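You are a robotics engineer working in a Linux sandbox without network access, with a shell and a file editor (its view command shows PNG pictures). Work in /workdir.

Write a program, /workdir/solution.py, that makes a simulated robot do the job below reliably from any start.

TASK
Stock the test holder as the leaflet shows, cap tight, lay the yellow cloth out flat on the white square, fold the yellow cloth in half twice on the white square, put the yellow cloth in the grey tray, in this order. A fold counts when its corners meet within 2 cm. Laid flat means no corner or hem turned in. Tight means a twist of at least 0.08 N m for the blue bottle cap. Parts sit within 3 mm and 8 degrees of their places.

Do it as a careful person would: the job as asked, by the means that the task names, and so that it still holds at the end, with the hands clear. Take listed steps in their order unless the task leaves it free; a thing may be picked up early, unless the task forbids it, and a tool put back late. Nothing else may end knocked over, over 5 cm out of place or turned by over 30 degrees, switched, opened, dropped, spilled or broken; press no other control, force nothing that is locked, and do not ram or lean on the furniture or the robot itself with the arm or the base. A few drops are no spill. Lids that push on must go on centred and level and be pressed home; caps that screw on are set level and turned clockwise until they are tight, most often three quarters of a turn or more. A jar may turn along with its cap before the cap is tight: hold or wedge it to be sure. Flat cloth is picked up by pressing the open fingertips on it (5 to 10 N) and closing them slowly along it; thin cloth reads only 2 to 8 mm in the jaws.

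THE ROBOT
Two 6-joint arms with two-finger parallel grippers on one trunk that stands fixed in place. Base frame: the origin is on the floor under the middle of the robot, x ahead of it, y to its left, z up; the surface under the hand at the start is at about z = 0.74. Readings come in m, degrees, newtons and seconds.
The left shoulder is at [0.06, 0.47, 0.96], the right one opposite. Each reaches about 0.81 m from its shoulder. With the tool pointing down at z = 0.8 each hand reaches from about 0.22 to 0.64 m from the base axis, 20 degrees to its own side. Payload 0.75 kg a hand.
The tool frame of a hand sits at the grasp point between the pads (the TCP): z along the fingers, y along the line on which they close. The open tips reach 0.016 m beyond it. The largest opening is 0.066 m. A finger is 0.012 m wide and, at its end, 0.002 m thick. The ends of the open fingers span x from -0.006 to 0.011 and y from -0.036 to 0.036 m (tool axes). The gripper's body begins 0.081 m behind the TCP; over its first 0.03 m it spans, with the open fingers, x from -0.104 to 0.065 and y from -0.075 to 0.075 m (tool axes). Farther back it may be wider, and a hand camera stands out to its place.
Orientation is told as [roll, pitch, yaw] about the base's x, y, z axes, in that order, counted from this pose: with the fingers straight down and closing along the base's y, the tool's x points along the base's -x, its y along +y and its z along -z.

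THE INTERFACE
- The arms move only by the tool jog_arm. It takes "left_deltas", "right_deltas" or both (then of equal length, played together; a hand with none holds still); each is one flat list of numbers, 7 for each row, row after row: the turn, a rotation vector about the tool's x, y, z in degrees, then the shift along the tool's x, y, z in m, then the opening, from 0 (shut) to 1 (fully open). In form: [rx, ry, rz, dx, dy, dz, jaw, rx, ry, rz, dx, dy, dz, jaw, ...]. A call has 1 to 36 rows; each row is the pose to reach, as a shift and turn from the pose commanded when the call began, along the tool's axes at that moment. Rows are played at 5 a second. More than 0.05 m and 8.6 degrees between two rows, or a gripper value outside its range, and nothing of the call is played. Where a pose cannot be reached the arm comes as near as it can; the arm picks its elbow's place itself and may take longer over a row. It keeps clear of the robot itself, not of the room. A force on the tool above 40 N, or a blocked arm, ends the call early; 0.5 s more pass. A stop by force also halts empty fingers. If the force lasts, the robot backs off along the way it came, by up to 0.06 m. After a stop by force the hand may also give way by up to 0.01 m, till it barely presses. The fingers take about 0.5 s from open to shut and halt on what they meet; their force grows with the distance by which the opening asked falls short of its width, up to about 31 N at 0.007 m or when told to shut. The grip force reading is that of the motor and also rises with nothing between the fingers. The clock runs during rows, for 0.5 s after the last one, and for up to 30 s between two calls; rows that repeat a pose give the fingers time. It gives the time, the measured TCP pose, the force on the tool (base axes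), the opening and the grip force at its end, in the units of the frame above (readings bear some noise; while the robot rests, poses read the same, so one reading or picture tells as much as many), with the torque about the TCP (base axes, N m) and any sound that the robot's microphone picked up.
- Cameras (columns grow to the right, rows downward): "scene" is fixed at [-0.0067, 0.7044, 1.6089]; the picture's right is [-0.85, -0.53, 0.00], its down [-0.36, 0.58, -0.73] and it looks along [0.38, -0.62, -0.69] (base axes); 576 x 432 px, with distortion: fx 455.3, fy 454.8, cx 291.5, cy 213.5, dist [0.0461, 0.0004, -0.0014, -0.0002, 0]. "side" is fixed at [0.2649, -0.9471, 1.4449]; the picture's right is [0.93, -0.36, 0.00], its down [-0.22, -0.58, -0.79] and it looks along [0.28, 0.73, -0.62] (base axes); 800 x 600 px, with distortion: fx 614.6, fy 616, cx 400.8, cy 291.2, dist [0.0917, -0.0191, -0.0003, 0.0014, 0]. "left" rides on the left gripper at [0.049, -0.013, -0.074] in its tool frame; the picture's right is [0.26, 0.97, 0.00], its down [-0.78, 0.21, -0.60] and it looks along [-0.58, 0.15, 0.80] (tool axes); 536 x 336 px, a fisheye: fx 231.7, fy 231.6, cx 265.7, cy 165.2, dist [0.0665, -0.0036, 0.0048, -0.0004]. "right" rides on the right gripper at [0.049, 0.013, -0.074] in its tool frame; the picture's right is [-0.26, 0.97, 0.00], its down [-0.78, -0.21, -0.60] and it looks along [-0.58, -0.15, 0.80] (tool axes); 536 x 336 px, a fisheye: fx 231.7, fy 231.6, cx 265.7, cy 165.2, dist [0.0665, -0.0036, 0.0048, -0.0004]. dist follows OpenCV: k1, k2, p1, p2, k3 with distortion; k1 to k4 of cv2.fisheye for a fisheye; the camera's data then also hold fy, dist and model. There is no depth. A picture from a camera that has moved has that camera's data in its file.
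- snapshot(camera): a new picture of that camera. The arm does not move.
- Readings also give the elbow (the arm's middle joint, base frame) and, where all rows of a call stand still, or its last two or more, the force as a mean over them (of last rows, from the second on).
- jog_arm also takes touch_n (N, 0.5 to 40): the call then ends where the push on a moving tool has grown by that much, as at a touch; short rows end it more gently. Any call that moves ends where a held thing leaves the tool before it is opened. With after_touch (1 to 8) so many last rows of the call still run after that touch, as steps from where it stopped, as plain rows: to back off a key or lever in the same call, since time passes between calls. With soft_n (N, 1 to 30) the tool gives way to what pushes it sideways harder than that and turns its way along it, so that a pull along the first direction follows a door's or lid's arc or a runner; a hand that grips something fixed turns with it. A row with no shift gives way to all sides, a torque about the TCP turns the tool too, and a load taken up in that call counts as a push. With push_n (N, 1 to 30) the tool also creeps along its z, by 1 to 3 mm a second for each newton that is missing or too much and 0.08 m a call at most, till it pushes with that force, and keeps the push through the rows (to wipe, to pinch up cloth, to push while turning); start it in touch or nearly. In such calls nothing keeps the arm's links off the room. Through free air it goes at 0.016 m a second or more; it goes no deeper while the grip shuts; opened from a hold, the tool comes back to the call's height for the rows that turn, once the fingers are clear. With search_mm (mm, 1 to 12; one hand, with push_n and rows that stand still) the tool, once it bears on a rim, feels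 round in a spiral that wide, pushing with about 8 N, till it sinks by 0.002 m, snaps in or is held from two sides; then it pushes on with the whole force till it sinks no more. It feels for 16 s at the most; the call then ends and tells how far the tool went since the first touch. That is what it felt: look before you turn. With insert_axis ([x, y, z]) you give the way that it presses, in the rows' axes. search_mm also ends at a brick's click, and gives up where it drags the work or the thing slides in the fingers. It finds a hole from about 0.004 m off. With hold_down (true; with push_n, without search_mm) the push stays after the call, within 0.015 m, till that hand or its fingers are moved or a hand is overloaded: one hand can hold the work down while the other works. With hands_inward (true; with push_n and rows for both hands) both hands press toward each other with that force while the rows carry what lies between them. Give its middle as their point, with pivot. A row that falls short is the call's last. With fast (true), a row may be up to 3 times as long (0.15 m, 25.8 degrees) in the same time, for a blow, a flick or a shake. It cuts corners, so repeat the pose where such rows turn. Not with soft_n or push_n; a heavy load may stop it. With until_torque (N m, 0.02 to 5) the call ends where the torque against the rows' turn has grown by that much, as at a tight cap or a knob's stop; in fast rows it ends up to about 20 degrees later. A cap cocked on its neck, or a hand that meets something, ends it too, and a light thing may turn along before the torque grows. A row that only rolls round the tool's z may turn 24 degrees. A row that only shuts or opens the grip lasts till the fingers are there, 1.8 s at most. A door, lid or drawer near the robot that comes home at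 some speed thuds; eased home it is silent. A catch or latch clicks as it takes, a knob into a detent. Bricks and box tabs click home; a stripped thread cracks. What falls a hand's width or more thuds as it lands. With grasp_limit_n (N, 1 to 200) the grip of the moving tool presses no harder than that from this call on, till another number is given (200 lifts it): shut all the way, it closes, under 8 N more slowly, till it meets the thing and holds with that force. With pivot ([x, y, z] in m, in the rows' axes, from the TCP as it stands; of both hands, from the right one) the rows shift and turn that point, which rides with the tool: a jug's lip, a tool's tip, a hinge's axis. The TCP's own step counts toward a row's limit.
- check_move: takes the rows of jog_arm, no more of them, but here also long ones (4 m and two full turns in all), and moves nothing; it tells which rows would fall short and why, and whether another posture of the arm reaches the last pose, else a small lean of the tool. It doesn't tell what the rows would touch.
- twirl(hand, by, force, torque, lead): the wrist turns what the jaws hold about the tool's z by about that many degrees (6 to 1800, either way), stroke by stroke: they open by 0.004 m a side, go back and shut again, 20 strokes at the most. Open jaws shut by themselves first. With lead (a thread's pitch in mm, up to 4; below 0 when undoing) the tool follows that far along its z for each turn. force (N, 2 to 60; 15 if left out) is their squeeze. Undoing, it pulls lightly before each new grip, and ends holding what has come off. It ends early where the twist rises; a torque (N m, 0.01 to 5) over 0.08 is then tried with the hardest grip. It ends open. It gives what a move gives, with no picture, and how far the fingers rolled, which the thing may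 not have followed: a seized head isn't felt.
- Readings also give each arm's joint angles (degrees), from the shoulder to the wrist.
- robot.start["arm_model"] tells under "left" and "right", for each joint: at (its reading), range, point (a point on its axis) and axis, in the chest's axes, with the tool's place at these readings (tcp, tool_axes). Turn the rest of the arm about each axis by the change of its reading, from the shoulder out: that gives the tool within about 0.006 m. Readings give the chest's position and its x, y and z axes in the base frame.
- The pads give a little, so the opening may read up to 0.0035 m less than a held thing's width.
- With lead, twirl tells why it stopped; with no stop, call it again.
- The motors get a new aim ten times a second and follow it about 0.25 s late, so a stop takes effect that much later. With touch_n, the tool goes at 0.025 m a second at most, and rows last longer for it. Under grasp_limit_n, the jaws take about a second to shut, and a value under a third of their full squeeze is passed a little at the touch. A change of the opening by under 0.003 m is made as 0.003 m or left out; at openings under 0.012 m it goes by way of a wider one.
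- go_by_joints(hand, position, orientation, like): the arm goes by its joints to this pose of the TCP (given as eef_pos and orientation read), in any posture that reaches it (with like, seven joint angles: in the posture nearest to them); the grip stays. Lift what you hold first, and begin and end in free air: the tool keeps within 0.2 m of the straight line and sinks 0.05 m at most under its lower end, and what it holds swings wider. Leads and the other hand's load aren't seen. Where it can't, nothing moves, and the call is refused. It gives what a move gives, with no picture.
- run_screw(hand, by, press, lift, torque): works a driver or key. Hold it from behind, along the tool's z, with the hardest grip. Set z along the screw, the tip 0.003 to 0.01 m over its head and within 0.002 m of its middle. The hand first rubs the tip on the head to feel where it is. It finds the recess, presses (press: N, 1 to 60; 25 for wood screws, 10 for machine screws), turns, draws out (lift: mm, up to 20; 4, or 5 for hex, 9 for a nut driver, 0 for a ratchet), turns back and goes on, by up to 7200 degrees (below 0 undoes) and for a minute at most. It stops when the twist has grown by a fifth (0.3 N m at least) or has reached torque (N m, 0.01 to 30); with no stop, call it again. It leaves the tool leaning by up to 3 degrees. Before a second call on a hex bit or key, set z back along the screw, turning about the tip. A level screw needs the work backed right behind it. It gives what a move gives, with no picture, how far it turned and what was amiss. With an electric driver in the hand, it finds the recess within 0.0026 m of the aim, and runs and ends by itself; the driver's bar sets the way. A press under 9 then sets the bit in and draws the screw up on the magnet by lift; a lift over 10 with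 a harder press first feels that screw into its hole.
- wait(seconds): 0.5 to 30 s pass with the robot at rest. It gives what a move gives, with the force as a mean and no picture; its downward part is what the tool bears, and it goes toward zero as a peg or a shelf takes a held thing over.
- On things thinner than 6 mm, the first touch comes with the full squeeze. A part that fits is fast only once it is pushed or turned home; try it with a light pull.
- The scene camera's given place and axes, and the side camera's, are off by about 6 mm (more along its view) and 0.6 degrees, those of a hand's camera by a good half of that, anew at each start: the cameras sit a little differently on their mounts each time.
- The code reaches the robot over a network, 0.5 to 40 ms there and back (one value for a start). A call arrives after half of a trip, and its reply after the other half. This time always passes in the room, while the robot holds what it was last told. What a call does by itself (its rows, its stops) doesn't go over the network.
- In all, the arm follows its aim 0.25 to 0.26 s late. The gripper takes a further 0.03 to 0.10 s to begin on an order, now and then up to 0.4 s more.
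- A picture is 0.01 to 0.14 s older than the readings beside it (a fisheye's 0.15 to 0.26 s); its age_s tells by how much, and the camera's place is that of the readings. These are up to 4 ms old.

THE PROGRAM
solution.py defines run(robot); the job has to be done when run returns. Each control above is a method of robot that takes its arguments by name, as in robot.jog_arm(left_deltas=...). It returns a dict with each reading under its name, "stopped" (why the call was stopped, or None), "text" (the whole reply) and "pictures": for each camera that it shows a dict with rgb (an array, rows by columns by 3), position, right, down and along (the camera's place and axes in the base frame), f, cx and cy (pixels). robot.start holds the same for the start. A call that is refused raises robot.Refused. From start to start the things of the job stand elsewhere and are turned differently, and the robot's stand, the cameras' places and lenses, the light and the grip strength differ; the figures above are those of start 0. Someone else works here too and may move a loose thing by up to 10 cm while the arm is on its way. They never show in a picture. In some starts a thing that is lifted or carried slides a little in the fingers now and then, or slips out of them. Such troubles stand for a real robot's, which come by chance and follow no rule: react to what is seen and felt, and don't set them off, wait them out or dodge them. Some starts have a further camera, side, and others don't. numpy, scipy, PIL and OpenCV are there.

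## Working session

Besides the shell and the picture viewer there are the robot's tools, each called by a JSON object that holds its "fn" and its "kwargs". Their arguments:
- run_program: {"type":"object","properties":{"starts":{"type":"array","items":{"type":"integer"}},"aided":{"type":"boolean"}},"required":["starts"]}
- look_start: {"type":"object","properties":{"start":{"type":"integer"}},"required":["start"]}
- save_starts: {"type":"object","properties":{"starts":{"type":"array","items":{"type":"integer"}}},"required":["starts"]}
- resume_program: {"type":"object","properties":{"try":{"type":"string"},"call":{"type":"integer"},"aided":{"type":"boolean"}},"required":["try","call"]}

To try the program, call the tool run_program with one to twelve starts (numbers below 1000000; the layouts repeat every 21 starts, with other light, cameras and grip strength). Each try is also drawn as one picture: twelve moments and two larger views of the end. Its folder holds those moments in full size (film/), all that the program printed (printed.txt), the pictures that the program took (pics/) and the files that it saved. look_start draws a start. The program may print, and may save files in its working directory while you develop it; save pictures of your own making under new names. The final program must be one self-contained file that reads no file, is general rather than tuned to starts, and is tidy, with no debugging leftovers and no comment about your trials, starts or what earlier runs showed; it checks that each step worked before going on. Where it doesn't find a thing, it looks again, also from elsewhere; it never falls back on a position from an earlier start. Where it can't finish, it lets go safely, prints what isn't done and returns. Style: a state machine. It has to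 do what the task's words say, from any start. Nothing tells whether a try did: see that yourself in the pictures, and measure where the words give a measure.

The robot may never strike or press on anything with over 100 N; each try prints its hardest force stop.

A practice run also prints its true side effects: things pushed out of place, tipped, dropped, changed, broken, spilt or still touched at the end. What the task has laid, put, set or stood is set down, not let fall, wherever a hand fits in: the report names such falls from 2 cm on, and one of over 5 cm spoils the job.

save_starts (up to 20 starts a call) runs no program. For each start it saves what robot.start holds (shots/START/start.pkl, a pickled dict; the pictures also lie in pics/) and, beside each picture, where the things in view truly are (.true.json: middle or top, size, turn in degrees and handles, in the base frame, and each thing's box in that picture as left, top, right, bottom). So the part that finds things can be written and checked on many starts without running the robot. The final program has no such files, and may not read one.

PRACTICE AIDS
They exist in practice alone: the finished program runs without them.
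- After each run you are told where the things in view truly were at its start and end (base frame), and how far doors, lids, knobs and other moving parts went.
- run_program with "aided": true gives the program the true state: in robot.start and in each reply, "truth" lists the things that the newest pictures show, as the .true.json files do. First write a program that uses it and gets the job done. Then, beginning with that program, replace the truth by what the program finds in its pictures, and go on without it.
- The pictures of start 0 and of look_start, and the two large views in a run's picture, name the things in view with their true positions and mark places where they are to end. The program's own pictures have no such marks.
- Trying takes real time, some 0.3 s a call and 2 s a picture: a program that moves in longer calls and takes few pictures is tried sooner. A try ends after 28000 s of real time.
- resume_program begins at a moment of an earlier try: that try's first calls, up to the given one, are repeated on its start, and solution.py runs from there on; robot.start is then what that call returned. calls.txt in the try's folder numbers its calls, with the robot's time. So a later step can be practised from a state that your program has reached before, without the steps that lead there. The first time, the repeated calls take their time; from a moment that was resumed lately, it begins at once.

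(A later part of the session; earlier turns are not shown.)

{"fn": "run_program", "kwargs": {"starts": [105,106,107,108,109,110,111,112,113,114,115,116], "aided": true}}

```text
start 105: the program ran to its end; ended at 1004 s after 625 calls; force stops 0; side effects: none; picture: runs/066_start105/film.png
truly, at the start (base frame, m): cleaner bottle middle [0.593, -0.317, 0.776], turned -40.0 degrees; black loupe middle [0.453, -0.145, 0.755], turned -119.0 degrees; orange brush middle [0.541, -0.136, 0.745], turned 144.0 degrees; green test cell middle [0.695, -0.495, 0.765], turned -111.0 degrees; green test cell middle [0.622, -0.463, 0.765], turned 171.0 degrees; green test cell middle [0.623, -0.372, 0.765], turned 175.0 degrees; blue bottle cap middle [0.637, -0.125, 0.747], turned -19.0 degrees; yellow cloth middle [0.479, -0.274, 0.762], its own corners [[0.45, -0.193, 0.741], [0.409, -0.285, 0.741], [0.429, -0.374, 0.742], [0.56, -0.272, 0.741]], 30% lying open; white square top [0.485, 0.04, 0.74], turned -90.0 degrees; grey tray top [0.405, -0.491, 0.743], turned -81.0 degrees; folded blue t-shirt middle [0.504, 0.686, 0.769], turned -89.0 degrees; folded blue t-shirt middle [0.509, 0.692, 0.75], turned -91.0 degrees; blue t-shirt middle [0.555, 0.367, 0.757], its own corners (two of the hem, then the upper outer ends) [[0.4, 0.189, 0.767], [0.652, 0.311, 0.796], [0.694, 0.36, 0.799], [0.354, 0.491, 0.744]], the middle of its top edge [0.637, 0.487, 0.757], 30% lying open; grey tray middle [0.405, -0.491, 0.751], turned -81.0 degrees; silver power switch middle [0.355, -0.636, 0.757], turned -90.0 degrees; yellow box middle [0.75, 0.595, 0.752], turned -86.0 degrees
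truly, at the end (base frame, m): cleaner bottle middle [0.581, -0.443, 0.782], turned -81.0 degrees; black loupe middle [0.588, -0.491, 0.761], turned 148.0 degrees; orange brush middle [0.551, -0.492, 0.794], turned -97.0 degrees; green test cell middle [0.591, -0.541, 0.771], turned 89.0 degrees; green test cell middle [0.559, -0.525, 0.771], turned 122.0 degrees; green test cell middle [0.559, -0.559, 0.771], turned 95.0 degrees; blue bottle cap middle [0.581, -0.443, 0.815], turned -110.0 degrees; yellow cloth middle [0.403, -0.475, 0.748], its own corners [[0.344, -0.416, 0.76], [0.341, -0.416, 0.758], [0.358, -0.419, 0.757], [0.362, -0.413, 0.758]], 27% lying open; white square top [0.485, 0.04, 0.74], turned -90.0 degrees; grey tray top [0.405, -0.491, 0.743], turned -81.0 degrees; grey tray middle [0.405, -0.491, 0.751], turned -81.0 degrees; silver power switch middle [0.355, -0.636, 0.757], turned -90.0 degrees; green safe speaker middle [0.397, -0.636, 0.756], turned -90.0 degrees; silver power switch middle [0.355, -0.672, 0.757], turned -90.0 degrees; green safe speaker middle [0.397, -0.672, 0.756], turned -90.0 degrees; silver power switch middle [0.355, -0.708, 0.757], turned -90.0 degrees

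start 106: the program ran to its end; ended at 1291 s after 838 calls; force stops 0; side effects: none; picture: runs/066_start106/film.png
truly, at the start (base frame, m): cleaner bottle middle [0.586, -0.096, 0.776], turned -33.0 degrees; black loupe middle [0.498, -0.082, 0.755], turned -76.0 degrees; orange brush middle [0.658, 0.141, 0.745], turned 175.0 degrees; green test cell middle [0.593, -0.278, 0.765], turned -64.0 degrees; green test cell middle [0.562, 0.115, 0.765], turned 105.0 degrees; green test cell middle [0.649, -0.166, 0.765], turned -7.0 degrees; blue bottle cap middle [0.578, -0.015, 0.747], turned 134.0 degrees; yellow cloth middle [0.405, 0.03, 0.759], its own corners [[0.364, 0.095, 0.741], [0.334, 0.008, 0.752], [0.403, -0.068, 0.741], [0.49, 0.042, 0.741]], 28% lying open; white square top [0.435, 0.29, 0.74], turned -90.0 degrees; grey tray top [0.363, -0.223, 0.743], turned -88.0 degrees; bare safe cover middle [0.355, -0.765, 0.749], turned -90.0 degrees; bare safe cover middle [0.355, -0.61, 0.749], turned -90.0 degrees; silver power switch middle [0.305, -0.494, 0.757], turned -90.0 degrees; green safe speaker middle [0.347, -0.494, 0.756], turned -90.0 degrees; silver power switch middle [0.305, -0.458, 0.757], turned -90.0 degrees; bare safe cover middle [0.535, -0.765, 0.749], turned -90.0 degrees
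truly, at the end (base frame, m): cleaner bottle middle [0.532, -0.193, 0.782], turned 68.0 degrees; black loupe middle [0.537, -0.241, 0.761], turned 134.0 degrees; orange brush middle [0.501, -0.241, 0.794], turned -91.0 degrees; green test cell middle [0.509, -0.275, 0.771], turned 17.0 degrees; green test cell middle [0.51, -0.309, 0.771], turned 75.0 degrees; green test cell middle [0.541, -0.292, 0.771], turned 72.0 degrees; blue bottle cap middle [0.532, -0.193, 0.815], turned 26.0 degrees; yellow cloth middle [0.394, 0.057, 0.743], its own corners [[0.518, 0.189, 0.746], [0.266, 0.165, 0.741], [0.282, -0.078, 0.745], [0.516, -0.064, 0.741]], 93% lying open; white square top [0.435, 0.29, 0.74], turned -90.0 degrees; grey tray top [0.363, -0.223, 0.743], turned -88.0 degrees; grey tray middle [0.363, -0.223, 0.751], turned -88.0 degrees; leaflet middle [0.813, -0.151, 0.873], turned -92.0 degrees; green safe speaker middle [0.347, -0.386, 0.756], turned -90.0 degrees; silver power switch middle [0.305, -0.386, 0.757], turned -90.0 degrees; green safe speaker middle [0.347, -0.422, 0.756], turned -90.0 degrees; silver power switch middle [0.305, -0.422, 0.757], turned -90.0 degrees

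start 107: the program ran to its end; ended at 813 s after 523 calls; force stops 0; side effects: none; picture: runs/066_start107/film.png
truly, at the start (base frame, m): cleaner bottle middle [0.612, -0.317, 0.776], turned 20.0 degrees; black loupe middle [0.719, -0.291, 0.755], turned 46.0 degrees; orange brush middle [0.652, -0.107, 0.745], turned 159.0 degrees; green test cell middle [0.715, -0.377, 0.765], turned -28.0 degrees; green test cell middle [0.64, -0.222, 0.765], turned -161.0 degrees; green test cell middle [0.668, -0.452, 0.765], turned 160.0 degrees; blue bottle cap middle [0.504, -0.081, 0.747], turned -51.0 degrees; yellow cloth middle [0.432, -0.211, 0.761], its own corners [[0.395, -0.139, 0.741], [0.36, -0.226, 0.741], [0.415, -0.286, 0.742], [0.481, -0.215, 0.747]], 27% lying open; white square top [0.485, 0.09, 0.74], turned -90.0 degrees; grey tray top [0.409, -0.452, 0.743], turned -85.0 degrees; grey tray middle [0.409, -0.452, 0.751], turned -85.0 degrees; green safe speaker middle [0.397, -0.586, 0.756], turned -90.0 degrees; silver power switch middle [0.355, -0.586, 0.757], turned -90.0 degrees; green safe speaker middle [0.397, -0.622, 0.756], turned -90.0 degrees; silver power switch middle [0.355, -0.622, 0.757], turned -90.0 degrees; white parts board middle [0.375, -0.64, 0.747], turned -90.0 degrees
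truly, at the end (base frame, m): cleaner bottle middle [0.582, -0.393, 0.782], turned 12.0 degrees; black loupe middle [0.588, -0.441, 0.761], turned 46.0 degrees; orange brush middle [0.551, -0.441, 0.794], turned -92.0 degrees; green test cell middle [0.591, -0.491, 0.771], turned -122.0 degrees; green test cell middle [0.559, -0.51, 0.771], turned -101.0 degrees; green test cell middle [0.56, -0.475, 0.771], turned -69.0 degrees; blue bottle cap middle [0.582, -0.393, 0.815], turned 169.0 degrees; yellow cloth middle [0.412, -0.445, 0.75], its own corners [[0.366, -0.376, 0.747], [0.368, -0.383, 0.75], [0.36, -0.387, 0.749], [0.367, -0.377, 0.746]], 25% lying open; white square top [0.485, 0.09, 0.74], turned -90.0 degrees; grey tray top [0.409, -0.452, 0.743], turned -85.0 degrees; silver power switch middle [0.355, -0.586, 0.757], turned -90.0 degrees; green safe speaker middle [0.397, -0.586, 0.756], turned -90.0 degrees; silver power switch middle [0.355, -0.622, 0.757], turned -90.0 degrees; green safe speaker middle [0.397, -0.622, 0.756], turned -90.0 degrees; grey tray middle [0.409, -0.452, 0.751], turned -85.0 degrees; silver power switch middle [0.355, -0.658, 0.757], turned -90.0 degrees

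start 108: the program ran to its end; ended at 1185 s after 756 calls; force stops 1, the hardest at 43 N; side effects: none; picture: runs/066_start108/film.png
truly, at the start (base frame, m): cleaner bottle middle [0.45, -0.081, 0.776], turned -176.0 degrees; black loupe middle [0.512, -0.114, 0.755], turned 139.0 degrees; orange brush middle [0.586, -0.102, 0.745], turned 160.0 degrees; green test cell middle [0.583, -0.276, 0.765], turned -158.0 degrees; green test cell middle [0.673, -0.412, 0.765], turned 40.0 degrees; green test cell middle [0.497, -0.253, 0.765], turned -17.0 degrees; blue bottle cap middle [0.584, -0.194, 0.747], turned -2.0 degrees; yellow cloth middle [0.344, -0.179, 0.759], its own corners [[0.311, -0.104, 0.741], [0.269, -0.196, 0.741], [0.311, -0.248, 0.742], [0.42, -0.181, 0.741]], 27% lying open; white square top [0.435, 0.09, 0.74], turned -90.0 degrees; grey tray top [0.382, -0.415, 0.743], turned -89.0 degrees; grey tray middle [0.382, -0.415, 0.751], turned -89.0 degrees; green safe speaker middle [0.347, -0.586, 0.756], turned -90.0 degrees; silver power switch middle [0.305, -0.586, 0.757], turned -90.0 degrees; green safe speaker middle [0.347, -0.622, 0.756], turned -90.0 degrees; silver power switch middle [0.305, -0.622, 0.757], turned -90.0 degrees; white parts board middle [0.325, -0.64, 0.747], turned -90.0 degrees
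truly, at the end (base frame, m): cleaner bottle middle [0.532, -0.393, 0.782], turned 144.0 degrees; black loupe middle [0.538, -0.441, 0.761], turned 69.0 degrees; orange brush middle [0.501, -0.441, 0.794], turned 135.0 degrees; green test cell middle [0.54, -0.491, 0.771], turned -178.0 degrees; green test cell middle [0.51, -0.475, 0.771], turned -111.0 degrees; green test cell middle [0.51, -0.509, 0.771], turned -107.0 degrees; blue bottle cap middle [0.532, -0.393, 0.815], turned 153.0 degrees; yellow cloth middle [0.521, -0.023, 0.752], its own corners [[0.584, 0.034, 0.741], [0.531, 0.023, 0.741], [0.454, -0.011, 0.741], [0.604, 0.007, 0.748]], 23% lying open; white square top [0.435, 0.09, 0.74], turned -90.0 degrees; grey tray top [0.382, -0.415, 0.743], turned -89.0 degrees; blue t-shirt middle [0.505, 0.417, 0.757], its own corners (two of the hem, then the upper outer ends) [[0.349, 0.239, 0.767], [0.602, 0.361, 0.796], [0.644, 0.41, 0.799], [0.304, 0.541, 0.744]], the middle of its top edge [0.587, 0.537, 0.757], 30% lying open; folded blue t-shirt middle [0.454, 0.736, 0.769], turned -89.0 degrees; folded blue t-shirt middle [0.459, 0.742, 0.75], turned -91.0 degrees; leaflet middle [0.809, -0.295, 0.873], turned -88.0 degrees; grey tray middle [0.382, -0.415, 0.751], turned -89.0 degrees; yellow box middle [0.7, 0.645, 0.752], turned -86.0 degrees

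start 109: the program ran to its end; ended at 1241 s after 839 calls; force stops 0; side effects: none; picture: runs/066_start109/film.png
truly, at the start (base frame, m): cleaner bottle middle [0.569, -0.221, 0.776], turned -24.0 degrees; black loupe middle [0.658, 0.072, 0.755], turned -139.0 degrees; orange brush middle [0.59, -0.083, 0.745], turned 173.0 degrees; green test cell middle [0.593, -0.411, 0.765], turned 3.0 degrees; green test cell middle [0.554, -0.154, 0.765], turned 102.0 degrees; green test cell middle [0.635, -0.148, 0.765], turned -33.0 degrees; blue bottle cap middle [0.527, 0.001, 0.747], turned -139.0 degrees; yellow cloth middle [0.359, -0.083, 0.759], its own corners [[0.318, -0.013, 0.741], [0.306, -0.11, 0.741], [0.356, -0.18, 0.741], [0.435, -0.053, 0.741]], 28% lying open; white square top [0.435, 0.19, 0.74], turned -90.0 degrees; grey tray top [0.351, -0.321, 0.743], turned -92.0 degrees; grey tray middle [0.351, -0.321, 0.751], turned -92.0 degrees; silver power switch middle [0.305, -0.486, 0.757], turned -90.0 degrees; green safe speaker middle [0.347, -0.486, 0.756], turned -90.0 degrees
truly, at the end (base frame, m): cleaner bottle middle [0.531, -0.294, 0.782], turned -84.0 degrees; black loupe middle [0.537, -0.341, 0.761], turned -99.0 degrees; orange brush middle [0.502, -0.341, 0.794], turned 151.0 degrees; green test cell middle [0.509, -0.374, 0.771], turned -77.0 degrees; green test cell middle [0.541, -0.39, 0.771], turned 12.0 degrees; green test cell middle [0.509, -0.408, 0.771], turned 168.0 degrees; blue bottle cap middle [0.531, -0.294, 0.815], turned 161.0 degrees; yellow cloth middle [0.341, 0.039, 0.743], its own corners [[0.251, 0.169, 0.742], [0.245, -0.085, 0.743], [0.455, -0.09, 0.741], [0.451, 0.158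, 0.741]], 83% lying open; white square top [0.435, 0.19, 0.74], turned -90.0 degrees; grey tray top [0.351, -0.321, 0.743], turned -92.0 degrees; grey tray middle [0.351, -0.321, 0.751], turned -92.0 degrees; silver power switch middle [0.305, -0.486, 0.757], turned -90.0 degrees; green safe speaker middle [0.347, -0.486, 0.756], turned -90.0 degrees; blue t-shirt middle [0.505, 0.517, 0.757], its own corners (two of the hem, then the upper outer ends) [[0.35, 0.339, 0.767], [0.602, 0.461, 0.796], [0.644, 0.51, 0.799], [0.304, 0.641, 0.744]], the middle of its top edge [0.587, 0.637, 0.757], 30% lying open; silver power switch middle [0.305, -0.522, 0.757], turned -90.0 degrees; green safe speaker middle [0.347, -0.522, 0.756], turned -90.0 degrees

start 110: the program ran to its end; ended at 1216 s after 779 calls; force stops 0; side effects: none; picture: runs/066_start110/film.png
truly, at the start (base frame, m): cleaner bottle middle [0.637, -0.376, 0.776], turned -72.0 degrees; black loupe middle [0.616, -0.499, 0.755], turned 135.0 degrees; orange brush middle [0.564, -0.127, 0.745], turned -179.0 degrees; green test cell middle [0.54, -0.357, 0.765], turned 7.0 degrees; green test cell middle [0.657, -0.323, 0.765], turned 22.0 degrees; green test cell middle [0.514, -0.209, 0.765], turned 102.0 degrees; blue bottle cap middle [0.66, -0.197, 0.747], turned -155.0 degrees; yellow cloth middle [0.39, -0.141, 0.76], its own corners [[0.358, -0.048, 0.741], [0.304, -0.153, 0.748], [0.351, -0.224, 0.741], [0.462, -0.125, 0.741]], 32% lying open; white square top [0.435, 0.09, 0.74], turned -90.0 degrees; grey tray top [0.355, -0.458, 0.743], turned -93.0 degrees; grey tray middle [0.355, -0.458, 0.751], turned -93.0 degrees; green safe speaker middle [0.347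, -0.586, 0.756], turned -90.0 degrees; silver power switch middle [0.305, -0.586, 0.757], turned -90.0 degrees; green safe speaker middle [0.347, -0.622, 0.756], turned -90.0 degrees; silver power switch middle [0.305, -0.622, 0.757], turned -90.0 degrees; white parts board middle [0.325, -0.64, 0.747], turned -90.0 degrees
truly, at the end (base frame, m): cleaner bottle middle [0.531, -0.393, 0.782], turned 131.0 degrees; black loupe middle [0.537, -0.441, 0.761], turned 105.0 degrees; orange brush middle [0.501, -0.441, 0.794], turned -93.0 degrees; green test cell middle [0.508, -0.474, 0.771], turned -133.0 degrees; green test cell middle [0.541, -0.491, 0.771], turned -128.0 degrees; green test cell middle [0.509, -0.508, 0.771], turned 12.0 degrees; blue bottle cap middle [0.531, -0.393, 0.815], turned 78.0 degrees; yellow cloth middle [0.339, 0.029, 0.743], its own corners [[0.453, 0.156, 0.748], [0.248, 0.151, 0.741], [0.253, -0.102, 0.741], [0.454, -0.094, 0.741]], 82% lying open; white square top [0.435, 0.09, 0.74], turned -90.0 degrees; grey tray top [0.355, -0.458, 0.743], turned -93.0 degrees; blue t-shirt middle [0.505, 0.417, 0.757], its own corners (two of the hem, then the upper outer ends) [[0.35, 0.239, 0.767], [0.602, 0.361, 0.796], [0.644, 0.41, 0.799], [0.304, 0.541, 0.744]], the middle of its top edge [0.587, 0.537, 0.757], 30% lying open; grey tray middle [0.355, -0.458, 0.751], turned -93.0 degrees

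start 111: the program ran to its end; ended at 1190 s after 752 calls; force stops 0; side effects: none; picture: runs/066_start111/film.png
truly, at the start (base frame, m): cleaner bottle middle [0.618, 0.063, 0.776], turned 121.0 degrees; black loupe middle [0.602, -0.254, 0.755], turned -174.0 degrees; orange brush middle [0.608, -0.128, 0.745], turned 167.0 degrees; green test cell middle [0.534, -0.172, 0.765], turned 75.0 degrees; green test cell middle [0.674, -0.495, 0.765], turned 153.0 degrees; green test cell middle [0.661, -0.172, 0.765], turned 8.0 degrees; blue bottle cap middle [0.471, -0.144, 0.747], turned 136.0 degrees; yellow cloth middle [0.39, -0.142, 0.759], its own corners [[0.314, -0.067, 0.741], [0.306, -0.149, 0.741], [0.335, -0.207, 0.748], [0.419, -0.18, 0.746]], 29% lying open; white square top [0.435, 0.09, 0.74], turned -90.0 degrees; grey tray top [0.368, -0.437, 0.743], turned -101.0 degrees; grey tray middle [0.368, -0.437, 0.751], turned -101.0 degrees; green safe speaker middle [0.347, -0.586, 0.756], turned -90.0 degrees; silver power switch middle [0.305, -0.586, 0.757], turned -90.0 degrees; green safe speaker middle [0.347, -0.622, 0.756], turned -90.0 degrees; silver power switch middle [0.305, -0.622, 0.757], turned -90.0 degrees; green safe speaker middle [0.347, -0.658, 0.756], turned -90.0 degrees
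truly, at the end (base frame, m): cleaner bottle middle [0.532, -0.393, 0.782], turned -106.0 degrees; black loupe middle [0.537, -0.442, 0.761], turned 56.0 degrees; orange brush middle [0.501, -0.441, 0.794], turned 139.0 degrees; green test cell middle [0.541, -0.492, 0.771], turned 45.0 degrees; green test cell middle [0.509, -0.476, 0.771], turned 3.0 degrees; green test cell middle [0.509, -0.509, 0.771], turned -157.0 degrees; blue bottle cap middle [0.532, -0.393, 0.815], turned 78.0 degrees; yellow cloth middle [0.397, 0.049, 0.742], its own corners [[0.268, 0.178, 0.741], [0.272, -0.074, 0.744], [0.524, -0.073, 0.741], [0.524, 0.176, 0.741]], 98% lying open; white square top [0.435, 0.09, 0.74], turned -90.0 degrees; grey tray top [0.368, -0.437, 0.743], turned -101.0 degrees; blue t-shirt middle [0.505, 0.417, 0.757], its own corners (two of the hem, then the upper outer ends) [[0.35, 0.239, 0.767], [0.602, 0.361, 0.796], [0.644, 0.41, 0.799], [0.304, 0.541, 0.744]], the middle of its top edge [0.587, 0.537, 0.757], 30% lying open; leaflet middle [0.809, -0.266, 0.873], turned -87.0 degrees; grey tray middle [0.368, -0.437, 0.751], turned -101.0 degrees

start 112: the program ran to its end; ended at 1314 s after 802 calls; force stops 0; side effects: none; picture: runs/066_start112/film.png
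truly, at the start (base frame, m): cleaner bottle middle [0.535, 0.044, 0.776], turned -6.0 degrees; black loupe middle [0.648, -0.158, 0.755], turned 10.0 degrees; orange brush middle [0.615, 0.121, 0.745], turned 168.0 degrees; green test cell middle [0.562, -0.136, 0.765], turned 77.0 degrees; green test cell middle [0.616, -0.233, 0.765], turned 146.0 degrees; green test cell middle [0.492, -0.155, 0.765], turned -34.0 degrees; blue bottle cap middle [0.708, 0.201, 0.747], turned 61.0 degrees; yellow cloth middle [0.37, 0.026, 0.755], its own corners [[0.317, 0.101, 0.741], [0.299, 0.003, 0.741], [0.351, -0.064, 0.741], [0.458, 0.054, 0.741]], 32% lying open; white square top [0.435, 0.29, 0.74], turned -90.0 degrees; grey tray top [0.369, -0.245, 0.743], turned -90.0 degrees; bare safe cover middle [0.355, -0.765, 0.749], turned -90.0 degrees; bare safe cover middle [0.355, -0.61, 0.749], turned -90.0 degrees; silver power switch middle [0.305, -0.494, 0.757], turned -90.0 degrees; green safe speaker middle [0.347, -0.494, 0.756], turned -90.0 degrees; bare safe cover middle [0.535, -0.765, 0.749], turned -90.0 degrees; silver power switch middle [0.305, -0.458, 0.757], turned -90.0 degrees
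truly, at the end (base frame, m): cleaner bottle middle [0.531, -0.193, 0.782], turned -161.0 degrees; black loupe middle [0.538, -0.241, 0.761], turned 89.0 degrees; orange brush middle [0.501, -0.241, 0.794], turned -75.0 degrees; green test cell middle [0.509, -0.31, 0.771], turned -149.0 degrees; green test cell middle [0.508, -0.275, 0.771], turned -133.0 degrees; green test cell middle [0.54, -0.291, 0.771], turned -3.0 degrees; blue bottle cap middle [0.531, -0.193, 0.815], turned 85.0 degrees; yellow cloth middle [0.426, 0.038, 0.744], its own corners [[0.552, -0.03, 0.742], [0.509, -0.04, 0.742], [0.413, 0.161, 0.743], [0.41, 0.182, 0.747]], 52% lying open; white square top [0.435, 0.29, 0.74], turned -90.0 degrees; grey tray top [0.369, -0.245, 0.743], turned -90.0 degrees; grey tray middle [0.369, -0.245, 0.751], turned -90.0 degrees; green safe speaker middle [0.347, -0.494, 0.756], turned -90.0 degrees; silver power switch middle [0.305, -0.494, 0.757], turned -90.0 degrees; green safe speaker middle [0.347, -0.458, 0.756], turned -90.0 degrees; silver power switch middle [0.305, -0.458, 0.757], turned -90.0 degrees; green safe speaker middle [0.347, -0.422, 0.756], turned -90.0 degrees

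start 113: the program ran to its end; ended at 1227 s after 794 calls; force stops 0; side effects: none; picture: runs/066_start113/film.png
truly, at the start (base frame, m): cleaner bottle middle [0.558, -0.158, 0.776], turned 9.0 degrees; black loupe middle [0.626, -0.383, 0.755], turned 43.0 degrees; orange brush middle [0.614, 0.062, 0.745], turned 151.0 degrees; green test cell middle [0.592, -0.101, 0.765], turned -90.0 degrees; green test cell middle [0.627, -0.273, 0.765], turned 44.0 degrees; green test cell middle [0.508, -0.202, 0.765], turned -108.0 degrees; blue bottle cap middle [0.619, -0.219, 0.747], turned 4.0 degrees; yellow cloth middle [0.371, -0.04, 0.764], its own corners [[0.355, 0.029, 0.741], [0.305, -0.061, 0.741], [0.345, -0.109, 0.746], [0.435, -0.011, 0.741]], 25% lying open; white square top [0.435, 0.19, 0.74], turned -90.0 degrees; grey tray top [0.369, -0.341, 0.743], turned -89.0 degrees; grey tray middle [0.369, -0.341, 0.751], turned -89.0 degrees; green safe speaker middle [0.347, -0.486, 0.756], turned -90.0 degrees; silver power switch middle [0.305, -0.486, 0.757], turned -90.0 degrees; green safe speaker middle [0.347, -0.522, 0.756], turned -90.0 degrees; silver power switch middle [0.305, -0.522, 0.757], turned -90.0 degrees; green safe speaker middle [0.347, -0.558, 0.756], turned -90.0 degrees
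truly, at the end (base frame, m): cleaner bottle middle [0.531, -0.293, 0.782], turned 151.0 degrees; black loupe middle [0.538, -0.341, 0.761], turned -16.0 degrees; orange brush middle [0.501, -0.341, 0.794], turned 7.0 degrees; green test cell middle [0.509, -0.41, 0.771], turned 2.0 degrees; green test cell middle [0.509, -0.376, 0.771], turned -116.0 degrees; green test cell middle [0.541, -0.392, 0.771], turned -128.0 degrees; blue bottle cap middle [0.531, -0.293, 0.815], turned -43.0 degrees; yellow cloth middle [0.401, 0.071, 0.743], its own corners [[0.294, -0.062, 0.741], [0.522, -0.049, 0.741], [0.528, 0.198, 0.741], [0.289, 0.194, 0.743]], 92% lying open; white square top [0.435, 0.19, 0.74], turned -90.0 degrees; grey tray top [0.369, -0.341, 0.743], turned -89.0 degrees; grey tray middle [0.369, -0.341, 0.751], turned -89.0 degrees; blue t-shirt middle [0.505, 0.517, 0.757], its own corners (two of the hem, then the upper outer ends) [[0.35, 0.339, 0.767], [0.602, 0.461, 0.796], [0.644, 0.51, 0.799], [0.304, 0.641, 0.744]], the middle of its top edge [0.587, 0.637, 0.757], 30% lying open

start 114: the program ran to its end; ended at 1110 s after 665 calls; force stops 0; side effects: none; picture: runs/066_start114/film.png
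truly, at the start (base frame, m): cleaner bottle middle [0.559, -0.221, 0.776], turned 163.0 degrees; black loupe middle [0.621, 0.003, 0.755], turned -69.0 degrees; orange brush middle [0.639, -0.094, 0.745], turned 164.0 degrees; green test cell middle [0.58, -0.318, 0.765], turned 53.0 degrees; green test cell middle [0.538, -0.13, 0.765], turned 150.0 degrees; green test cell middle [0.666, -0.165, 0.765], turned -96.0 degrees; blue bottle cap middle [0.671, -0.452, 0.747], turned -171.0 degrees; yellow cloth middle [0.414, -0.223, 0.757], its own corners [[0.374, -0.148, 0.741], [0.335, -0.24, 0.748], [0.38, -0.318, 0.746], [0.501, -0.217, 0.741]], 31% lying open; white square top [0.435, 0.09, 0.74], turned -90.0 degrees; grey tray top [0.357, -0.426, 0.743], turned -83.0 degrees; folded blue t-shirt middle [0.454, 0.736, 0.769], turned -89.0 degrees; grey tray middle [0.357, -0.426, 0.751], turned -83.0 degrees; folded blue t-shirt middle [0.459, 0.742, 0.75], turned -91.0 degrees; blue t-shirt middle [0.505, 0.417, 0.757], its own corners (two of the hem, then the upper outer ends) [[0.35, 0.239, 0.767], [0.602, 0.361, 0.796], [0.644, 0.41, 0.799], [0.304, 0.541, 0.744]], the middle of its top edge [0.587, 0.537, 0.757], 30% lying open; silver power switch middle [0.305, -0.586, 0.757], turned -90.0 degrees; green safe speaker middle [0.347, -0.586, 0.756], turned -90.0 degrees
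truly, at the end (base frame, m): cleaner bottle middle [0.531, -0.394, 0.782], turned 31.0 degrees; black loupe middle [0.537, -0.441, 0.761], turned -37.0 degrees; orange brush middle [0.501, -0.441, 0.794], turned 130.0 degrees; green test cell middle [0.509, -0.474, 0.771], turned -36.0 degrees; green test cell middle [0.51, -0.509, 0.771], turned -30.0 degrees; green test cell middle [0.54, -0.491, 0.771], turned 35.0 degrees; blue bottle cap middle [0.531, -0.394, 0.815], turned 65.0 degrees; yellow cloth middle [0.501, 0.093, 0.744], its own corners [[0.558, 0.152, 0.742], [0.564, 0.139, 0.741], [0.564, 0.149, 0.741], [0.565, 0.15, 0.743]], 27% lying open; white square top [0.435, 0.09, 0.74], turned -90.0 degrees; grey tray top [0.357, -0.426, 0.743], turned -83.0 degrees; blue t-shirt middle [0.505, 0.417, 0.757], its own corners (two of the hem, then the upper outer ends) [[0.35, 0.239, 0.767], [0.602, 0.361, 0.796], [0.644, 0.41, 0.799], [0.304, 0.541, 0.744]], the middle of its top edge [0.587, 0.537, 0.757], 30% lying open; leaflet middle [0.805, -0.23, 0.873], turned -88.0 degrees

start 115: the program ran to its end; ended at 1069 s after 629 calls; force stops 0; side effects: none; picture: runs/066_start115/film.png
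truly, at the start (base frame, m): cleaner bottle middle [0.61, -0.25, 0.776], turned -19.0 degrees; black loupe middle [0.549, -0.187, 0.755], turned 160.0 degrees; orange brush middle [0.633, -0.099, 0.745], turned 160.0 degrees; green test cell middle [0.476, 0.021, 0.765], turned -178.0 degrees; green test cell middle [0.476, -0.265, 0.765], turned -162.0 degrees; green test cell middle [0.542, 0.006, 0.765], turned -61.0 degrees; blue bottle cap middle [0.502, -0.037, 0.747], turned -15.0 degrees; yellow cloth middle [0.363, -0.093, 0.757], its own corners [[0.356, -0.013, 0.741], [0.308, -0.088, 0.741], [0.33, -0.181, 0.741], [0.457, -0.091, 0.74]], 26% lying open; white square top [0.435, 0.19, 0.74], turned -90.0 degrees; grey tray top [0.365, -0.345, 0.743], turned -90.0 degrees; grey tray middle [0.365, -0.345, 0.751], turned -90.0 degrees; green safe speaker middle [0.347, -0.486, 0.756], turned -90.0 degrees; silver power switch middle [0.305, -0.486, 0.757], turned -90.0 degrees; green safe speaker middle [0.347, -0.522, 0.756], turned -90.0 degrees; silver power switch middle [0.305, -0.522, 0.757], turned -90.0 degrees; green safe speaker middle [0.347, -0.558, 0.756], turned -90.0 degrees
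truly, at the end (base frame, m): cleaner bottle middle [0.531, -0.293, 0.782], turned 144.0 degrees; black loupe middle [0.537, -0.341, 0.761], turned 80.0 degrees; orange brush middle [0.501, -0.341, 0.794], turned 134.0 degrees; green test cell middle [0.509, -0.409, 0.771], turned 52.0 degrees; green test cell middle [0.508, -0.375, 0.771], turned 119.0 degrees; green test cell middle [0.541, -0.392, 0.771], turned 48.0 degrees; blue bottle cap middle [0.531, -0.293, 0.815], turned -81.0 degrees; yellow cloth middle [0.471, 0.024, 0.745], its own corners [[0.348, -0.091, 0.75], [0.548, -0.087, 0.749], [0.576, 0.134, 0.741], [0.366, 0.16, 0.741]], 81% lying open; white square top [0.435, 0.19, 0.74], turned -90.0 degrees; grey tray top [0.365, -0.345, 0.743], turned -90.0 degrees; leaflet middle [0.813, -0.144, 0.873], turned -88.0 degrees; grey tray middle [0.365, -0.345, 0.751], turned -90.0 degrees; blue t-shirt middle [0.505, 0.517, 0.757], its own corners (two of the hem, then the upper outer ends) [[0.35, 0.339, 0.767], [0.602, 0.461, 0.796], [0.644, 0.51, 0.799], [0.304, 0.641, 0.744]], the middle of its top edge [0.587, 0.637, 0.757], 30% lying open

start 116: the program ran to its end; ended at 1127 s after 670 calls; force stops 0; side effects: none; picture: runs/066_start116/film.png
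truly, at the start (base frame, m): cleaner bottle middle [0.536, -0.027, 0.776], turned -150.0 degrees; black loupe middle [0.56, -0.093, 0.755], turned -1.0 degrees; orange brush middle [0.644, 0.083, 0.745], turned -154.0 degrees; green test cell middle [0.481, -0.048, 0.765], turned 105.0 degrees; green test cell middle [0.557, -0.214, 0.765], turned 167.0 degrees; green test cell middle [0.647, -0.263, 0.765], turned -12.0 degrees; blue bottle cap middle [0.615, -0.078, 0.747], turned -133.0 degrees; yellow cloth middle [0.418, -0.134, 0.759], its own corners [[0.39, -0.067, 0.741], [0.351, -0.146, 0.741], [0.384, -0.208, 0.741], [0.489, -0.104, 0.741]], 27% lying open; white square top [0.435, 0.19, 0.74], turned -90.0 degrees; grey tray top [0.358, -0.337, 0.743], turned -88.0 degrees; grey tray middle [0.358, -0.337, 0.751], turned -88.0 degrees; green safe speaker middle [0.347, -0.486, 0.756], turned -90.0 degrees; silver power switch middle [0.305, -0.486, 0.757], turned -90.0 degrees; green safe speaker middle [0.347, -0.522, 0.756], turned -90.0 degrees; silver power switch middle [0.305, -0.522, 0.757], turned -90.0 degrees; white parts board middle [0.325, -0.54, 0.747], turned -90.0 degrees
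truly, at the end (base frame, m): cleaner bottle middle [0.532, -0.293, 0.782], turned -110.0 degrees; black loupe middle [0.537, -0.341, 0.761], turned 88.0 degrees; orange brush middle [0.501, -0.341, 0.794], turned 96.0 degrees; green test cell middle [0.509, -0.41, 0.771], turned -159.0 degrees; green test cell middle [0.508, -0.375, 0.771], turned 67.0 degrees; green test cell middle [0.541, -0.391, 0.771], turned -172.0 degrees; blue bottle cap middle [0.532, -0.293, 0.815], turned -133.0 degrees; yellow cloth middle [0.361, -0.318, 0.749], its own corners [[0.32, -0.254, 0.764], [0.319, -0.254, 0.766], [0.33, -0.247, 0.769], [0.329, -0.253, 0.766]], 26% lying open; grey tray top [0.358, -0.337, 0.743], turned -88.0 degrees; green safe speaker middle [0.347, -0.522, 0.756], turned -90.0 degrees; green safe speaker middle [0.347, -0.486, 0.756], turned -90.0 degrees; silver power switch middle [0.305, -0.522, 0.757], turned -90.0 degrees; green safe speaker middle [0.347, -0.558, 0.756], turned -90.0 degrees; silver power switch middle [0.305, -0.486, 0.757], turned -90.0 degrees; silver power switch middle [0.305, -0.558, 0.757], turned -90.0 degrees; green safe speaker middle [0.347, -0.594, 0.756], turned -90.0 degrees
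```

```bash
cd /workdir && python3 tools/clog.py 066_start{105,106,107,108,109,110} | cut -c1-330
```

```text
=== 066_start105
275 None 0.27 [480,-285] |T 0.3 top58 > Tow 1.7 t2.5
298 None 0.32 [432,-6] |T 0.33 top42 > Lay 1.3 near t2.3,2.5 s0.212
330 None 0.3 [338,-17] |T 0.31 top30 > Lay 3.8 far t2.1,2.5 s0.166
355 None 0.37 [544,-31] |T 0.39 top40 > Lay 2.8 near t2.3,1.9 s0.258
382 None 0.32 [325,-16] |T 0.33 top37 d[57,119,144,172,225,304] > Lay 3.6 far t2.1,1.9 s0.228
411 None 0.82 [475,-16] |T 0.78 top24 > Lay 0.3 near t2.1,2.1 s0.23
438 None 0.77 [397,-28] |T 0.75 top20 > Slide 0.3 pr[-1,0,1] sh[7,10,0] sh[-2,0,0]
457 None 0.96 [448,-2] |T 0.92 top24 > Lay 0.2 near [closing stopped [('stopped in row 16 (right hand): the held thing left] t2.1,2.1 s0.238
489 None 0.81 [390,-17] |T 0.78 top26 > Slide 0.3 pr[-1,-1,1] sh[7,12,0] sh[3,6,0]
508 0 1.02 [437,13] |T 0.97 top10 > Slide 0.2 pr[1,1,2] sh[7,12,0] sh[-3,0,0]
527 0 1.02 [467,39] |T 0.99 top9 [FirstFold 3.1 [('l',[464,158],90),('r',[462,-79],90)] turn -90 way [ 0] [edge [-8.5 -8.5 -8.5 -8.5 -8.5]] [edge [-10.5 -10. -9. -7.5 -6.5]] t2.1,2.1
553 1 0.52 [467,124] -1 [263,261,259] [129,125,129] gaps [5,7,6,6] sq 146 |T 0.51 top12 d[4,10,251,254,256,259] [SecondFold 3.1 [('l',[364,181],89),('r',[362,81],89)] turn 0 way [ 1. ] [edge [4. 3. 3. 3.]] [edge [-1. -1. -1. -1. -0.5]] [edge [6. 6. 6.5 6.5 6.5]] [edge [0.5 0.5 0.5 0.5 0. ]] shut0.438 [scraped [('l',0.0021),('r',
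581 2 0.26 [478,129] -1 [135,131,129] [133,127,129] gaps [8,9,10,9] sq 151 |T 0.28 top27 d[2,8,9,11,11,11] > Stow 1.7 shut1.417 [scraped [('r',0.0019)]]
607 2 0.28 [402,-469] 0 [131,133,131] [140,135,133] gaps [2,12,17,6] sq 580 |T 0.27 top28 d[4,7,15,17,18,21] [The job is done.] [END 625 1003.6]
=== 066_start106
369 None 0.26 [415,18] |T 0.28 top59 > Tow 0.6 t2.3
392 None 0.36 [476,154] |T 0.35 top46 > Lay 0.9 near t2.6,2.0 s0.174
420 None 0.51 [322,81] |T 0.5 top40 > Tow 0.4 [closing stopped [('stopped in row 11 (right hand): the held thing left] t2.0
449 None 0.87 [440,24] |T 0.83 top20 > Lay 0.7 near [closing stopped [('stopped in row 7 (right hand): the held thing left ] [closing stopped [('stopped in row 9 (left hand): the held thing left t] t1.7,2.0 s0.236
480 None 0.81 [357,36] |T 0.77 top28 > Slide 0.2 pr[-1,1,3] sh[3,7,0]
498 None 0.99 [397,56] |T 0.95 top12 > Lay 0.2 near t1.7,2.3 s0.242
525 None 0.83 [358,40] |T 0.79 top23 > Slide 0.2 pr[0,0,3] sh[2,6,0]
543 None 1.02 [399,63] |T 0.95 top10 > Slide 0.2 pr[0,2,3] sh[2,8,0] sh[-1,0,0]
562 None 0.98 [495,161] |T 0.95 top14 > Lay 0.3 near t2.0,2.0 s0.244
587 None 0.84 [359,43] |T 0.8 top21 > Slide 0.2 pr[1,1,3] sh[2,7,0]
605 None 1.03 [399,66] |T 0.96 top9 > Slide 0.2 pr[-2,0,3] sh[1,8,0] sh[-3,-5,0]
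624 None 0.99 [499,165] |T 0.93 top17 > Lay 0.5 near [closing stopped [('stopped in row 9 (left hand): the held thing left t] t2.0,2.3 s0.239
652 None 0.82 [352,36] |T 0.78 top26 > Slide 0.3 pr[-1,0,3] sh[4,8,0] sh[1,6,0]
671 0 1.01 [395,56] |T 0.96 top8 > Slide 0.2 pr[0,0,3] sh[2,10,0] sh[-2,-7,0]
690 None 0.94 [508,172] |T 0.9 top17 > Lay 0.3 near t1.7,2.0 s0.233
717 None 0.84 [358,41] |T 0.79 top23 > Slide 0.2 pr[-1,0,3] sh[3,6,0]
735 None 1.0 [401,63] |T 0.94 top12 > Lay 0.2 near [closing stopped [('stopped in row 8 (left hand): the held thing left t] t2.0,2.0 s0.244
765 None 0.85 [357,42] |T 0.81 top23 > Slide 0.2 pr[-1,1,3] sh[3,6,0]
783 0 1.03 [400,66] |T 0.96 top9 > Slide 0.2 pr[-1,0,3] sh[0,6,0] sh[-2,-3,0]
802 None 0.93 [509,171] |T 0.89 top26 > Lay 0.7 near t2.3,2.0 s0.224
831 None 0.76 [354,37] |T 0.72 top31 > Slide 0.3 pr[0,0,3] sh[6,9,0] sh[-1,2,0] [STOPPED] [END 838 1291.3]
=== 066_start107
277 None 0.23 [449,-212] |T 0.27 top57 > Tow 2.1 t3.6
298 None 0.44 [386,-22] |T 0.43 top36 > Lay 2.2 near t2.0,2.0 s0.25
329 None 0.52 [372,4] |T 0.51 top20 > Lay 1.0 far [closing stopped [('stopped in row 9 (left hand): the held thing left t] t2.2,1.8 s0.24
360 None 0.8 [473,30] |T 0.77 top23 > Lay 0.6 near [closing stopped [('stopped in row 7 (right hand): the held thing left ] t1.4,2.2 s0.243
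388 None 0.86 [408,27] |T 0.82 top21 > Slide 0.3 pr[-2,1,2] sh[3,7,0]
406 0 1.04 [450,51] |T 0.99 top11 > Slide 0.2 pr[-1,-1,2] sh[4,11,0] sh[-2,-7,0]
425 0 1.05 [495,96] |T 1.0 top5 [FirstFold 2.7 [('l',[491,215],89),('r',[492,-26],89)] turn -89 way [ 0] [edge [-7.5 -7.5 -7.5 -7.5 -8. ]] [edge [-6.5 -6.5 -6.5 -5.5 -5. ]] t2.0,2.0
451 1 0.53 [467,116] 2 [267,263,259] [129,129,125] gaps [7,6,8,8] sq 157 |T 0.53 top12 d[5,5,253,256,258,261] [SecondFold 3.2 [('l',[361,166],92),('r',[365,66],92)] turn 0 way [1. 0] [edge [2.5 2.5 2. 2. ]] [edge [1. 1. 1. 1. 1.]] [edge [ 6.5 8. 9.5 11. 12. ]] [edge [-0.5 -0.5 -0.5 -0.5 -0.5]] shut1.829 [scraped [('l',0.0022),('
479 2 0.24 [511,113] 3 [119,123,123] [135,129,129] gaps [4,15,13,13] sq 85 |T 0.24 top31 d[3,9,10,11,11,12] > Stow 1.4 shut2.3 [scraped [('r',0.0023)]]
505 2 0.26 [428,-437] -4 [139,133,134] [136,126,120] gaps [5,20,4,12] sq 607 |T 0.25 top34 d[2,7,8,9,13,13] [The job is done.] [END 523 812.5]
=== 066_start108
248 None 0.25 [344,-184] |T 0.27 top49 > Tow 2.2 t2.0
275 None 0.45 [462,26] |T 0.45 top46 > Lay 0.5 near t2.0,2.0 s0.222
306 None 0.78 [348,41] |T 0.76 top24 > Slide 0.3 pr[-1,1,3] sh[4,8,0] sh[-3,0,0]
325 None 0.97 [395,72] |T 0.93 top10 > Lay 0.5 near [closing stopped [('stopped in row 14 (left hand): the held thing left ] t2.5,2.0 s0.237
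357 None 0.81 [352,28] |T 0.79 top22 > Slide 0.3 pr[0,1,3] sh[1,2,0]
375 0 1.01 [390,57] |T 0.96 top11 > Slide 0.2 pr[0,0,3] sh[5,10,0] sh[-3,-2,0]
394 None 0.98 [425,90] |T 0.94 top14 > Lay 0.4 near [closing stopped [('stopped in row 13 (left hand): the held thing left ] t2.0,2.1 s0.236
424 None 0.81 [356,26] |T 0.79 top22 > Slide 0.2 pr[-1,0,3] sh[3,7,0]
442 0 1.02 [396,47] |T 0.98 top8 > Slide 0.2 pr[-2,0,3] sh[4,8,0] sh[3,8,0] sh[-3,-5,0]
462 None 1.0 [428,79] |T 0.95 top11 > Lay 0.4 near [closing stopped [('stopped in row 10 (right hand): the held thing left] [closing stopped [('stopped in row 3 (left hand): the held thing left t] [closing stopped [('stopped in row 4 (left hand): the held thing left t] t2.0,2.0 s0.236
492 None 0.85 [353,24] |T 0.83 top23 > Slide 0.2 pr[0,1,3] sh[2,6,0]
510 0 1.03 [397,49] |T 0.97 top9 > Slide 0.2 pr[-3,2,3] sh[0,3,0]
528 0 1.01 [419,67] |T 0.96 top10 [FirstFold 2.9 [('l',[419,185],90),('r',[411,-54],90)] turn -90 way [ 0] [edge [-8. -8.5 -8.5 -8.5 -8.5]] [edge [-5. -4.5 -4.5 -4.5 -5. ]] [closing stopped [('stopped in row 9 (right hand): the held thing left ] t1.7,1.8
557 1 0.53 [431,116] -2 [268,261,261] [130,127,125] gaps [6,6,6,5] sq 139 |T 0.51 top12 d[6,8,249,255,257,263] [the hands find no way to fold the cloth again] > Lay 1.7 far [closing stopped [('stopped in row 17 (left hand): the held thing left ] t1.7,2.2 s0.251
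592 1 0.54 [511,24] 2 [135,133,131] [258,256,263] gaps [5,13,4,7] sq 200 |T 0.52 top31 d[52,60,249,252,257,271] > Lay 0.2 near [closing stopped [('stopped in row 9 (left hand): the held thing left t] t2.1,2.0 s0.243
620 None 0.84 [356,21] |T 0.81 top24 > Slide 0.2 pr[0,0,3] sh[4,7,0] sh[-2,1,0]
639 0 1.05 [405,49] |T 1.0 top6 > Slide 0.2 pr[-1,-1,3] sh[3,7,0] sh[-4,-6,0]
658 0 1.04 [439,82] |T 1.0 top6 [FirstFold 3.0 [('l',[435,201],90),('r',[436,-38],90)] turn -90 way [ 0] [edge [-8. -8.5 -8.5 -9. -9.5]] [edge [-7.5 -7.5 -7.5 -7.5 -8. ]] [closing stopped [('stopped in row 9 (left hand): the held thing left t] [closing stopped [('stopped in row 7 (left hand): the held thing left t] t2.0,1.8
688 1 0.52 [429,116] 0 [261,261,261] [125,127,127] gaps [4,6,7,4] sq 136 |T 0.52 top13 d[2,8,252,254,257,259] [SecondFold 3.8 [('l',[324,170],90),('r',[324,74],90)] turn 0 way [1. 0] [edge [-0.5 0. 0. 0.5]] [edge [1.5 1.5 1.5 1.5 1.5]] [edge [5.5 7. 7.5 7. 6.5]] [edge [1. 1. 1. 1. 1.]] shut1.762 [scraped [('l',0.0013),('r',0.002
716 None 0.27 [498,115] |T 0.26 top35 d[7,21,27,143,149,160] > Lay 0.8 near [closing stopped [('stopped in row 10 (right hand): the held thing left] [closing stopped [('stopped in row 4 (left hand): the held thing left t] t3.0,4.2 s0.131 lead! [slipped] [spread: the left arm was stopped in row 3 (right hand): the force on t] FAU
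747 2 0.25 [318,100] 23 [129,137,130] [123,129,121] gaps [15,14,12,8] sq 208 |T 0.25 top36 d[4,24,26,126,142,142] > Tow 0.4 t2.2 [STOPPED] [END 756 1185.5]
=== 066_start109
275 None 0.25 [370,-96] |T 0.28 top60 > Tow 0.4 t2.0
296 None 0.48 [460,67] |T 0.5 top40 > Lay 2.2 near [closing stopped [('stopped in row 8 (left hand): the held thing left t] lead! t2.4,0.0 [spread: the fingers did not get hold of the cloth] FAUL!
324 None 0.5 [459,64] |T 0.5 top40 > Lay 1.4 far [closing stopped [('stopped in row 9 (left hand): the held thing left t] [closing stopped [('stopped in row 8 (right hand): the held thing left ] t1.6,0.0 t3.6 s0.165 [slipped]
361 None 0.64 [490,35] |T 0.62 top30 > Lay 1.7 near [closing stopped [('stopped in row 8 (left hand): the held thing left t] [closing stopped [('stopped in row 6 (right hand): the held thing left ] t1.6,2.0 s0.235
392 None 0.82 [351,39] |T 0.77 top29 > Slide 0.2 pr[0,0,3] sh[3,9,0] sh[-3,-4,0]
411 None 1.02 [397,63] |T 0.96 top13 > Lay 0.5 near t2.0,2.0 s0.243
438 None 0.83 [352,39] |T 0.79 top28 > Slide 0.2 pr[-1,0,3] sh[3,8,0] sh[-2,-2,0]
457 None 1.03 [399,65] |T 0.99 top11 > Slide 0.4 pr[0,0,3] sh[-1,2,0]
475 None 1.03 [384,81] |T 0.98 top11 > Slide 0.4 pr[-1,0,2] sh[-1,2,0]
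493 None 1.03 [379,88] |T 0.97 top11 > Slide 0.2 pr[-1,0,4] sh[-2,0,0]
511 None 1.05 [376,83] |T 0.98 top11 > Slide 0.2 pr[-1,2,3] sh[7,-7,0] sh[-1,0,0]
530 None 1.04 [382,77] |T 0.99 top10 > Slide 0.4 pr[0,0,2] sh[-1,0,0]
548 None 1.04 [380,80] |T 0.99 top10 > Lay 0.2 near [closing stopped [('stopped in row 8 (left hand): the held thing left t] [closing stopped [('stopped in row 4 (right hand): the held thing left ] t2.0,2.0 s0.246
579 None 0.83 [352,36] |T 0.8 top22 > Slide 0.2 pr[-1,3,3] sh[2,6,0]
597 None 1.05 [395,58] |T 1.0 top11 > Slide 0.3 pr[0,-1,2] sh[-2,-1,0]
615 None 1.03 [382,74] |T 0.98 top11 > Slide 0.2 pr[0,0,4] sh[-2,1,0]
633 None 1.05 [380,71] |T 1.0 top11 > Slide 0.2 pr[-1,-1,4] sh[-1,1,0]
651 None 1.06 [379,69] |T 1.0 top11 > Slide 0.2 pr[-1,-1,4] sh[-2,0,0]
669 None 1.06 [378,67] |T 1.0 top11 > Slide 0.2 pr[-1,0,3] sh[6,-5,0] sh[0,0,0]
688 None 1.04 [389,56] |T 0.99 top11 > Lay 0.5 near t2.0,2.0 s0.242
715 None 0.85 [353,38] |T 0.81 top27 > Slide 0.2 pr[0,0,3] sh[3,7,0]
733 None 1.05 [395,62] |T 0.99 top10 > Slide 0.4 pr[-1,0,3] sh[-2,3,0] sh[1,-1,0]
752 None 1.03 [380,80] |T 0.98 top11 > Slide 0.2 pr[0,-1,4] sh[-1,1,0]
770 0 1.05 [378,75] |T 1.0 top11 > Slide 0.2 pr[1,-1,3] sh[8,-7,0] sh[-7,8,0]
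789 None 1.04 [389,64] |T 0.99 top10 > Slide 0.3 pr[-1,2,2] sh[-2,1,0]
807 0 1.03 [385,69] |T 0.99 top11 > Slide 0.3 pr[-1,1,3] sh[0,-1,0]
825 0 1.03 [384,71] |T 0.98 top11 > Lay 0.5 near [closing stopped [('stopped in row 7 (left hand): the held thing left t] t2.0,2.0 s0.241 [STOPPED] [END 839 1241.0]
=== 066_start110
257 None 0.31 [395,-152] |T 0.32 top64 > Tow 0.6 t3.4
278 None 0.42 [469,48] |T 0.41 top42 > Lay 0.9 near t2.0,2.0 s0.233
308 None 0.78 [358,28] |T 0.76 top24 > Slide 0.2 pr[1,0,2] sh[2,5,0]
326 None 0.97 [400,49] |T 0.93 top10 > Lay 0.5 near t2.0,2.0 s0.242
351 None 0.82 [353,31] |T 0.78 top23 > Slide 0.3 pr[-1,0,2] sh[3,5,0]
369 None 1.01 [395,58] |T 0.98 top9 > Lay 0.1 near t2.4,2.0 s0.242
394 None 0.83 [353,30] |T 0.8 top24 > Slide 0.3 pr[-1,0,2] sh[2,5,0]
412 0 1.01 [393,55] |T 0.97 top8 > Slide 0.2 pr[-2,1,2] sh[2,5,0] sh[-2,-3,0]
431 None 0.99 [428,87] |T 0.96 top10 > Lay 0.4 near [closing stopped [('stopped in row 8 (right hand): the held thing left ] t2.0,1.9 s0.235
461 None 0.82 [357,27] |T 0.8 top23 > Slide 0.2 pr[-2,0,2] sh[2,6,0]
479 0 1.0 [400,54] |T 0.97 top8 > Slide 0.2 pr[-1,1,1] sh[1,5,0] sh[-2,-3,0]
498 None 0.99 [432,84] |T 0.95 top10 > Lay 0.5 near [closing stopped [('stopped in row 10 (left hand): the held thing left ] t2.0,1.9 s0.238
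530 None 0.85 [355,29] |T 0.81 top24 > Slide 0.2 pr[0,1,2] sh[2,5,0]
548 0 1.02 [400,54] |T 0.98 top9 > Slide 0.2 pr[-1,0,2] sh[1,4,0] sh[-1,-1,0]
567 None 0.99 [427,79] |T 0.96 top10 > Lay 0.3 near [closing stopped [('stopped in row 12 (left hand): the held thing left ] [closing stopped [('stopped in row 4 (left hand): the held thing left t] t1.9,1.7 s0.239
598 None 0.83 [355,30] |T 0.81 top23 > Slide 0.2 pr[0,1,2] sh[2,6,0]
616 None 1.01 [397,56] |T 0.98 top9 > Slide 0.2 pr[-2,0,2] sh[3,7,0] sh[4,7,0] sh[-5,-7,0]
636 None 0.98 [430,88] |T 0.95 top12 > Lay 0.6 near t2.4,2.2 s0.235
665 None 0.84 [358,26] |T 0.81 top23 > Slide 0.2 pr[-1,1,2] sh[2,4,0]
683 None 1.0 [393,40] |T 0.96 top12 > Slide 0.2 pr[-1,0,2] sh[3,7,0] sh[-2,-6,0]
702 None 0.99 [435,84] |T 0.96 top11 > Lay 0.5 near t2.4,2.0 s0.237
729 None 0.84 [358,29] |T 0.82 top23 > Slide 0.2 pr[0,0,2] sh[2,5,0]
747 0 1.02 [401,54] |T 0.98 top9 > Slide 0.2 pr[-1,0,1] sh[3,7,0] sh[-3,-6,0]
766 None 0.99 [434,88] |T 0.97 top10 > Lay 0.2 near t2.2,2.2 s0.241 [STOPPED] [END 779 1216.1]
```

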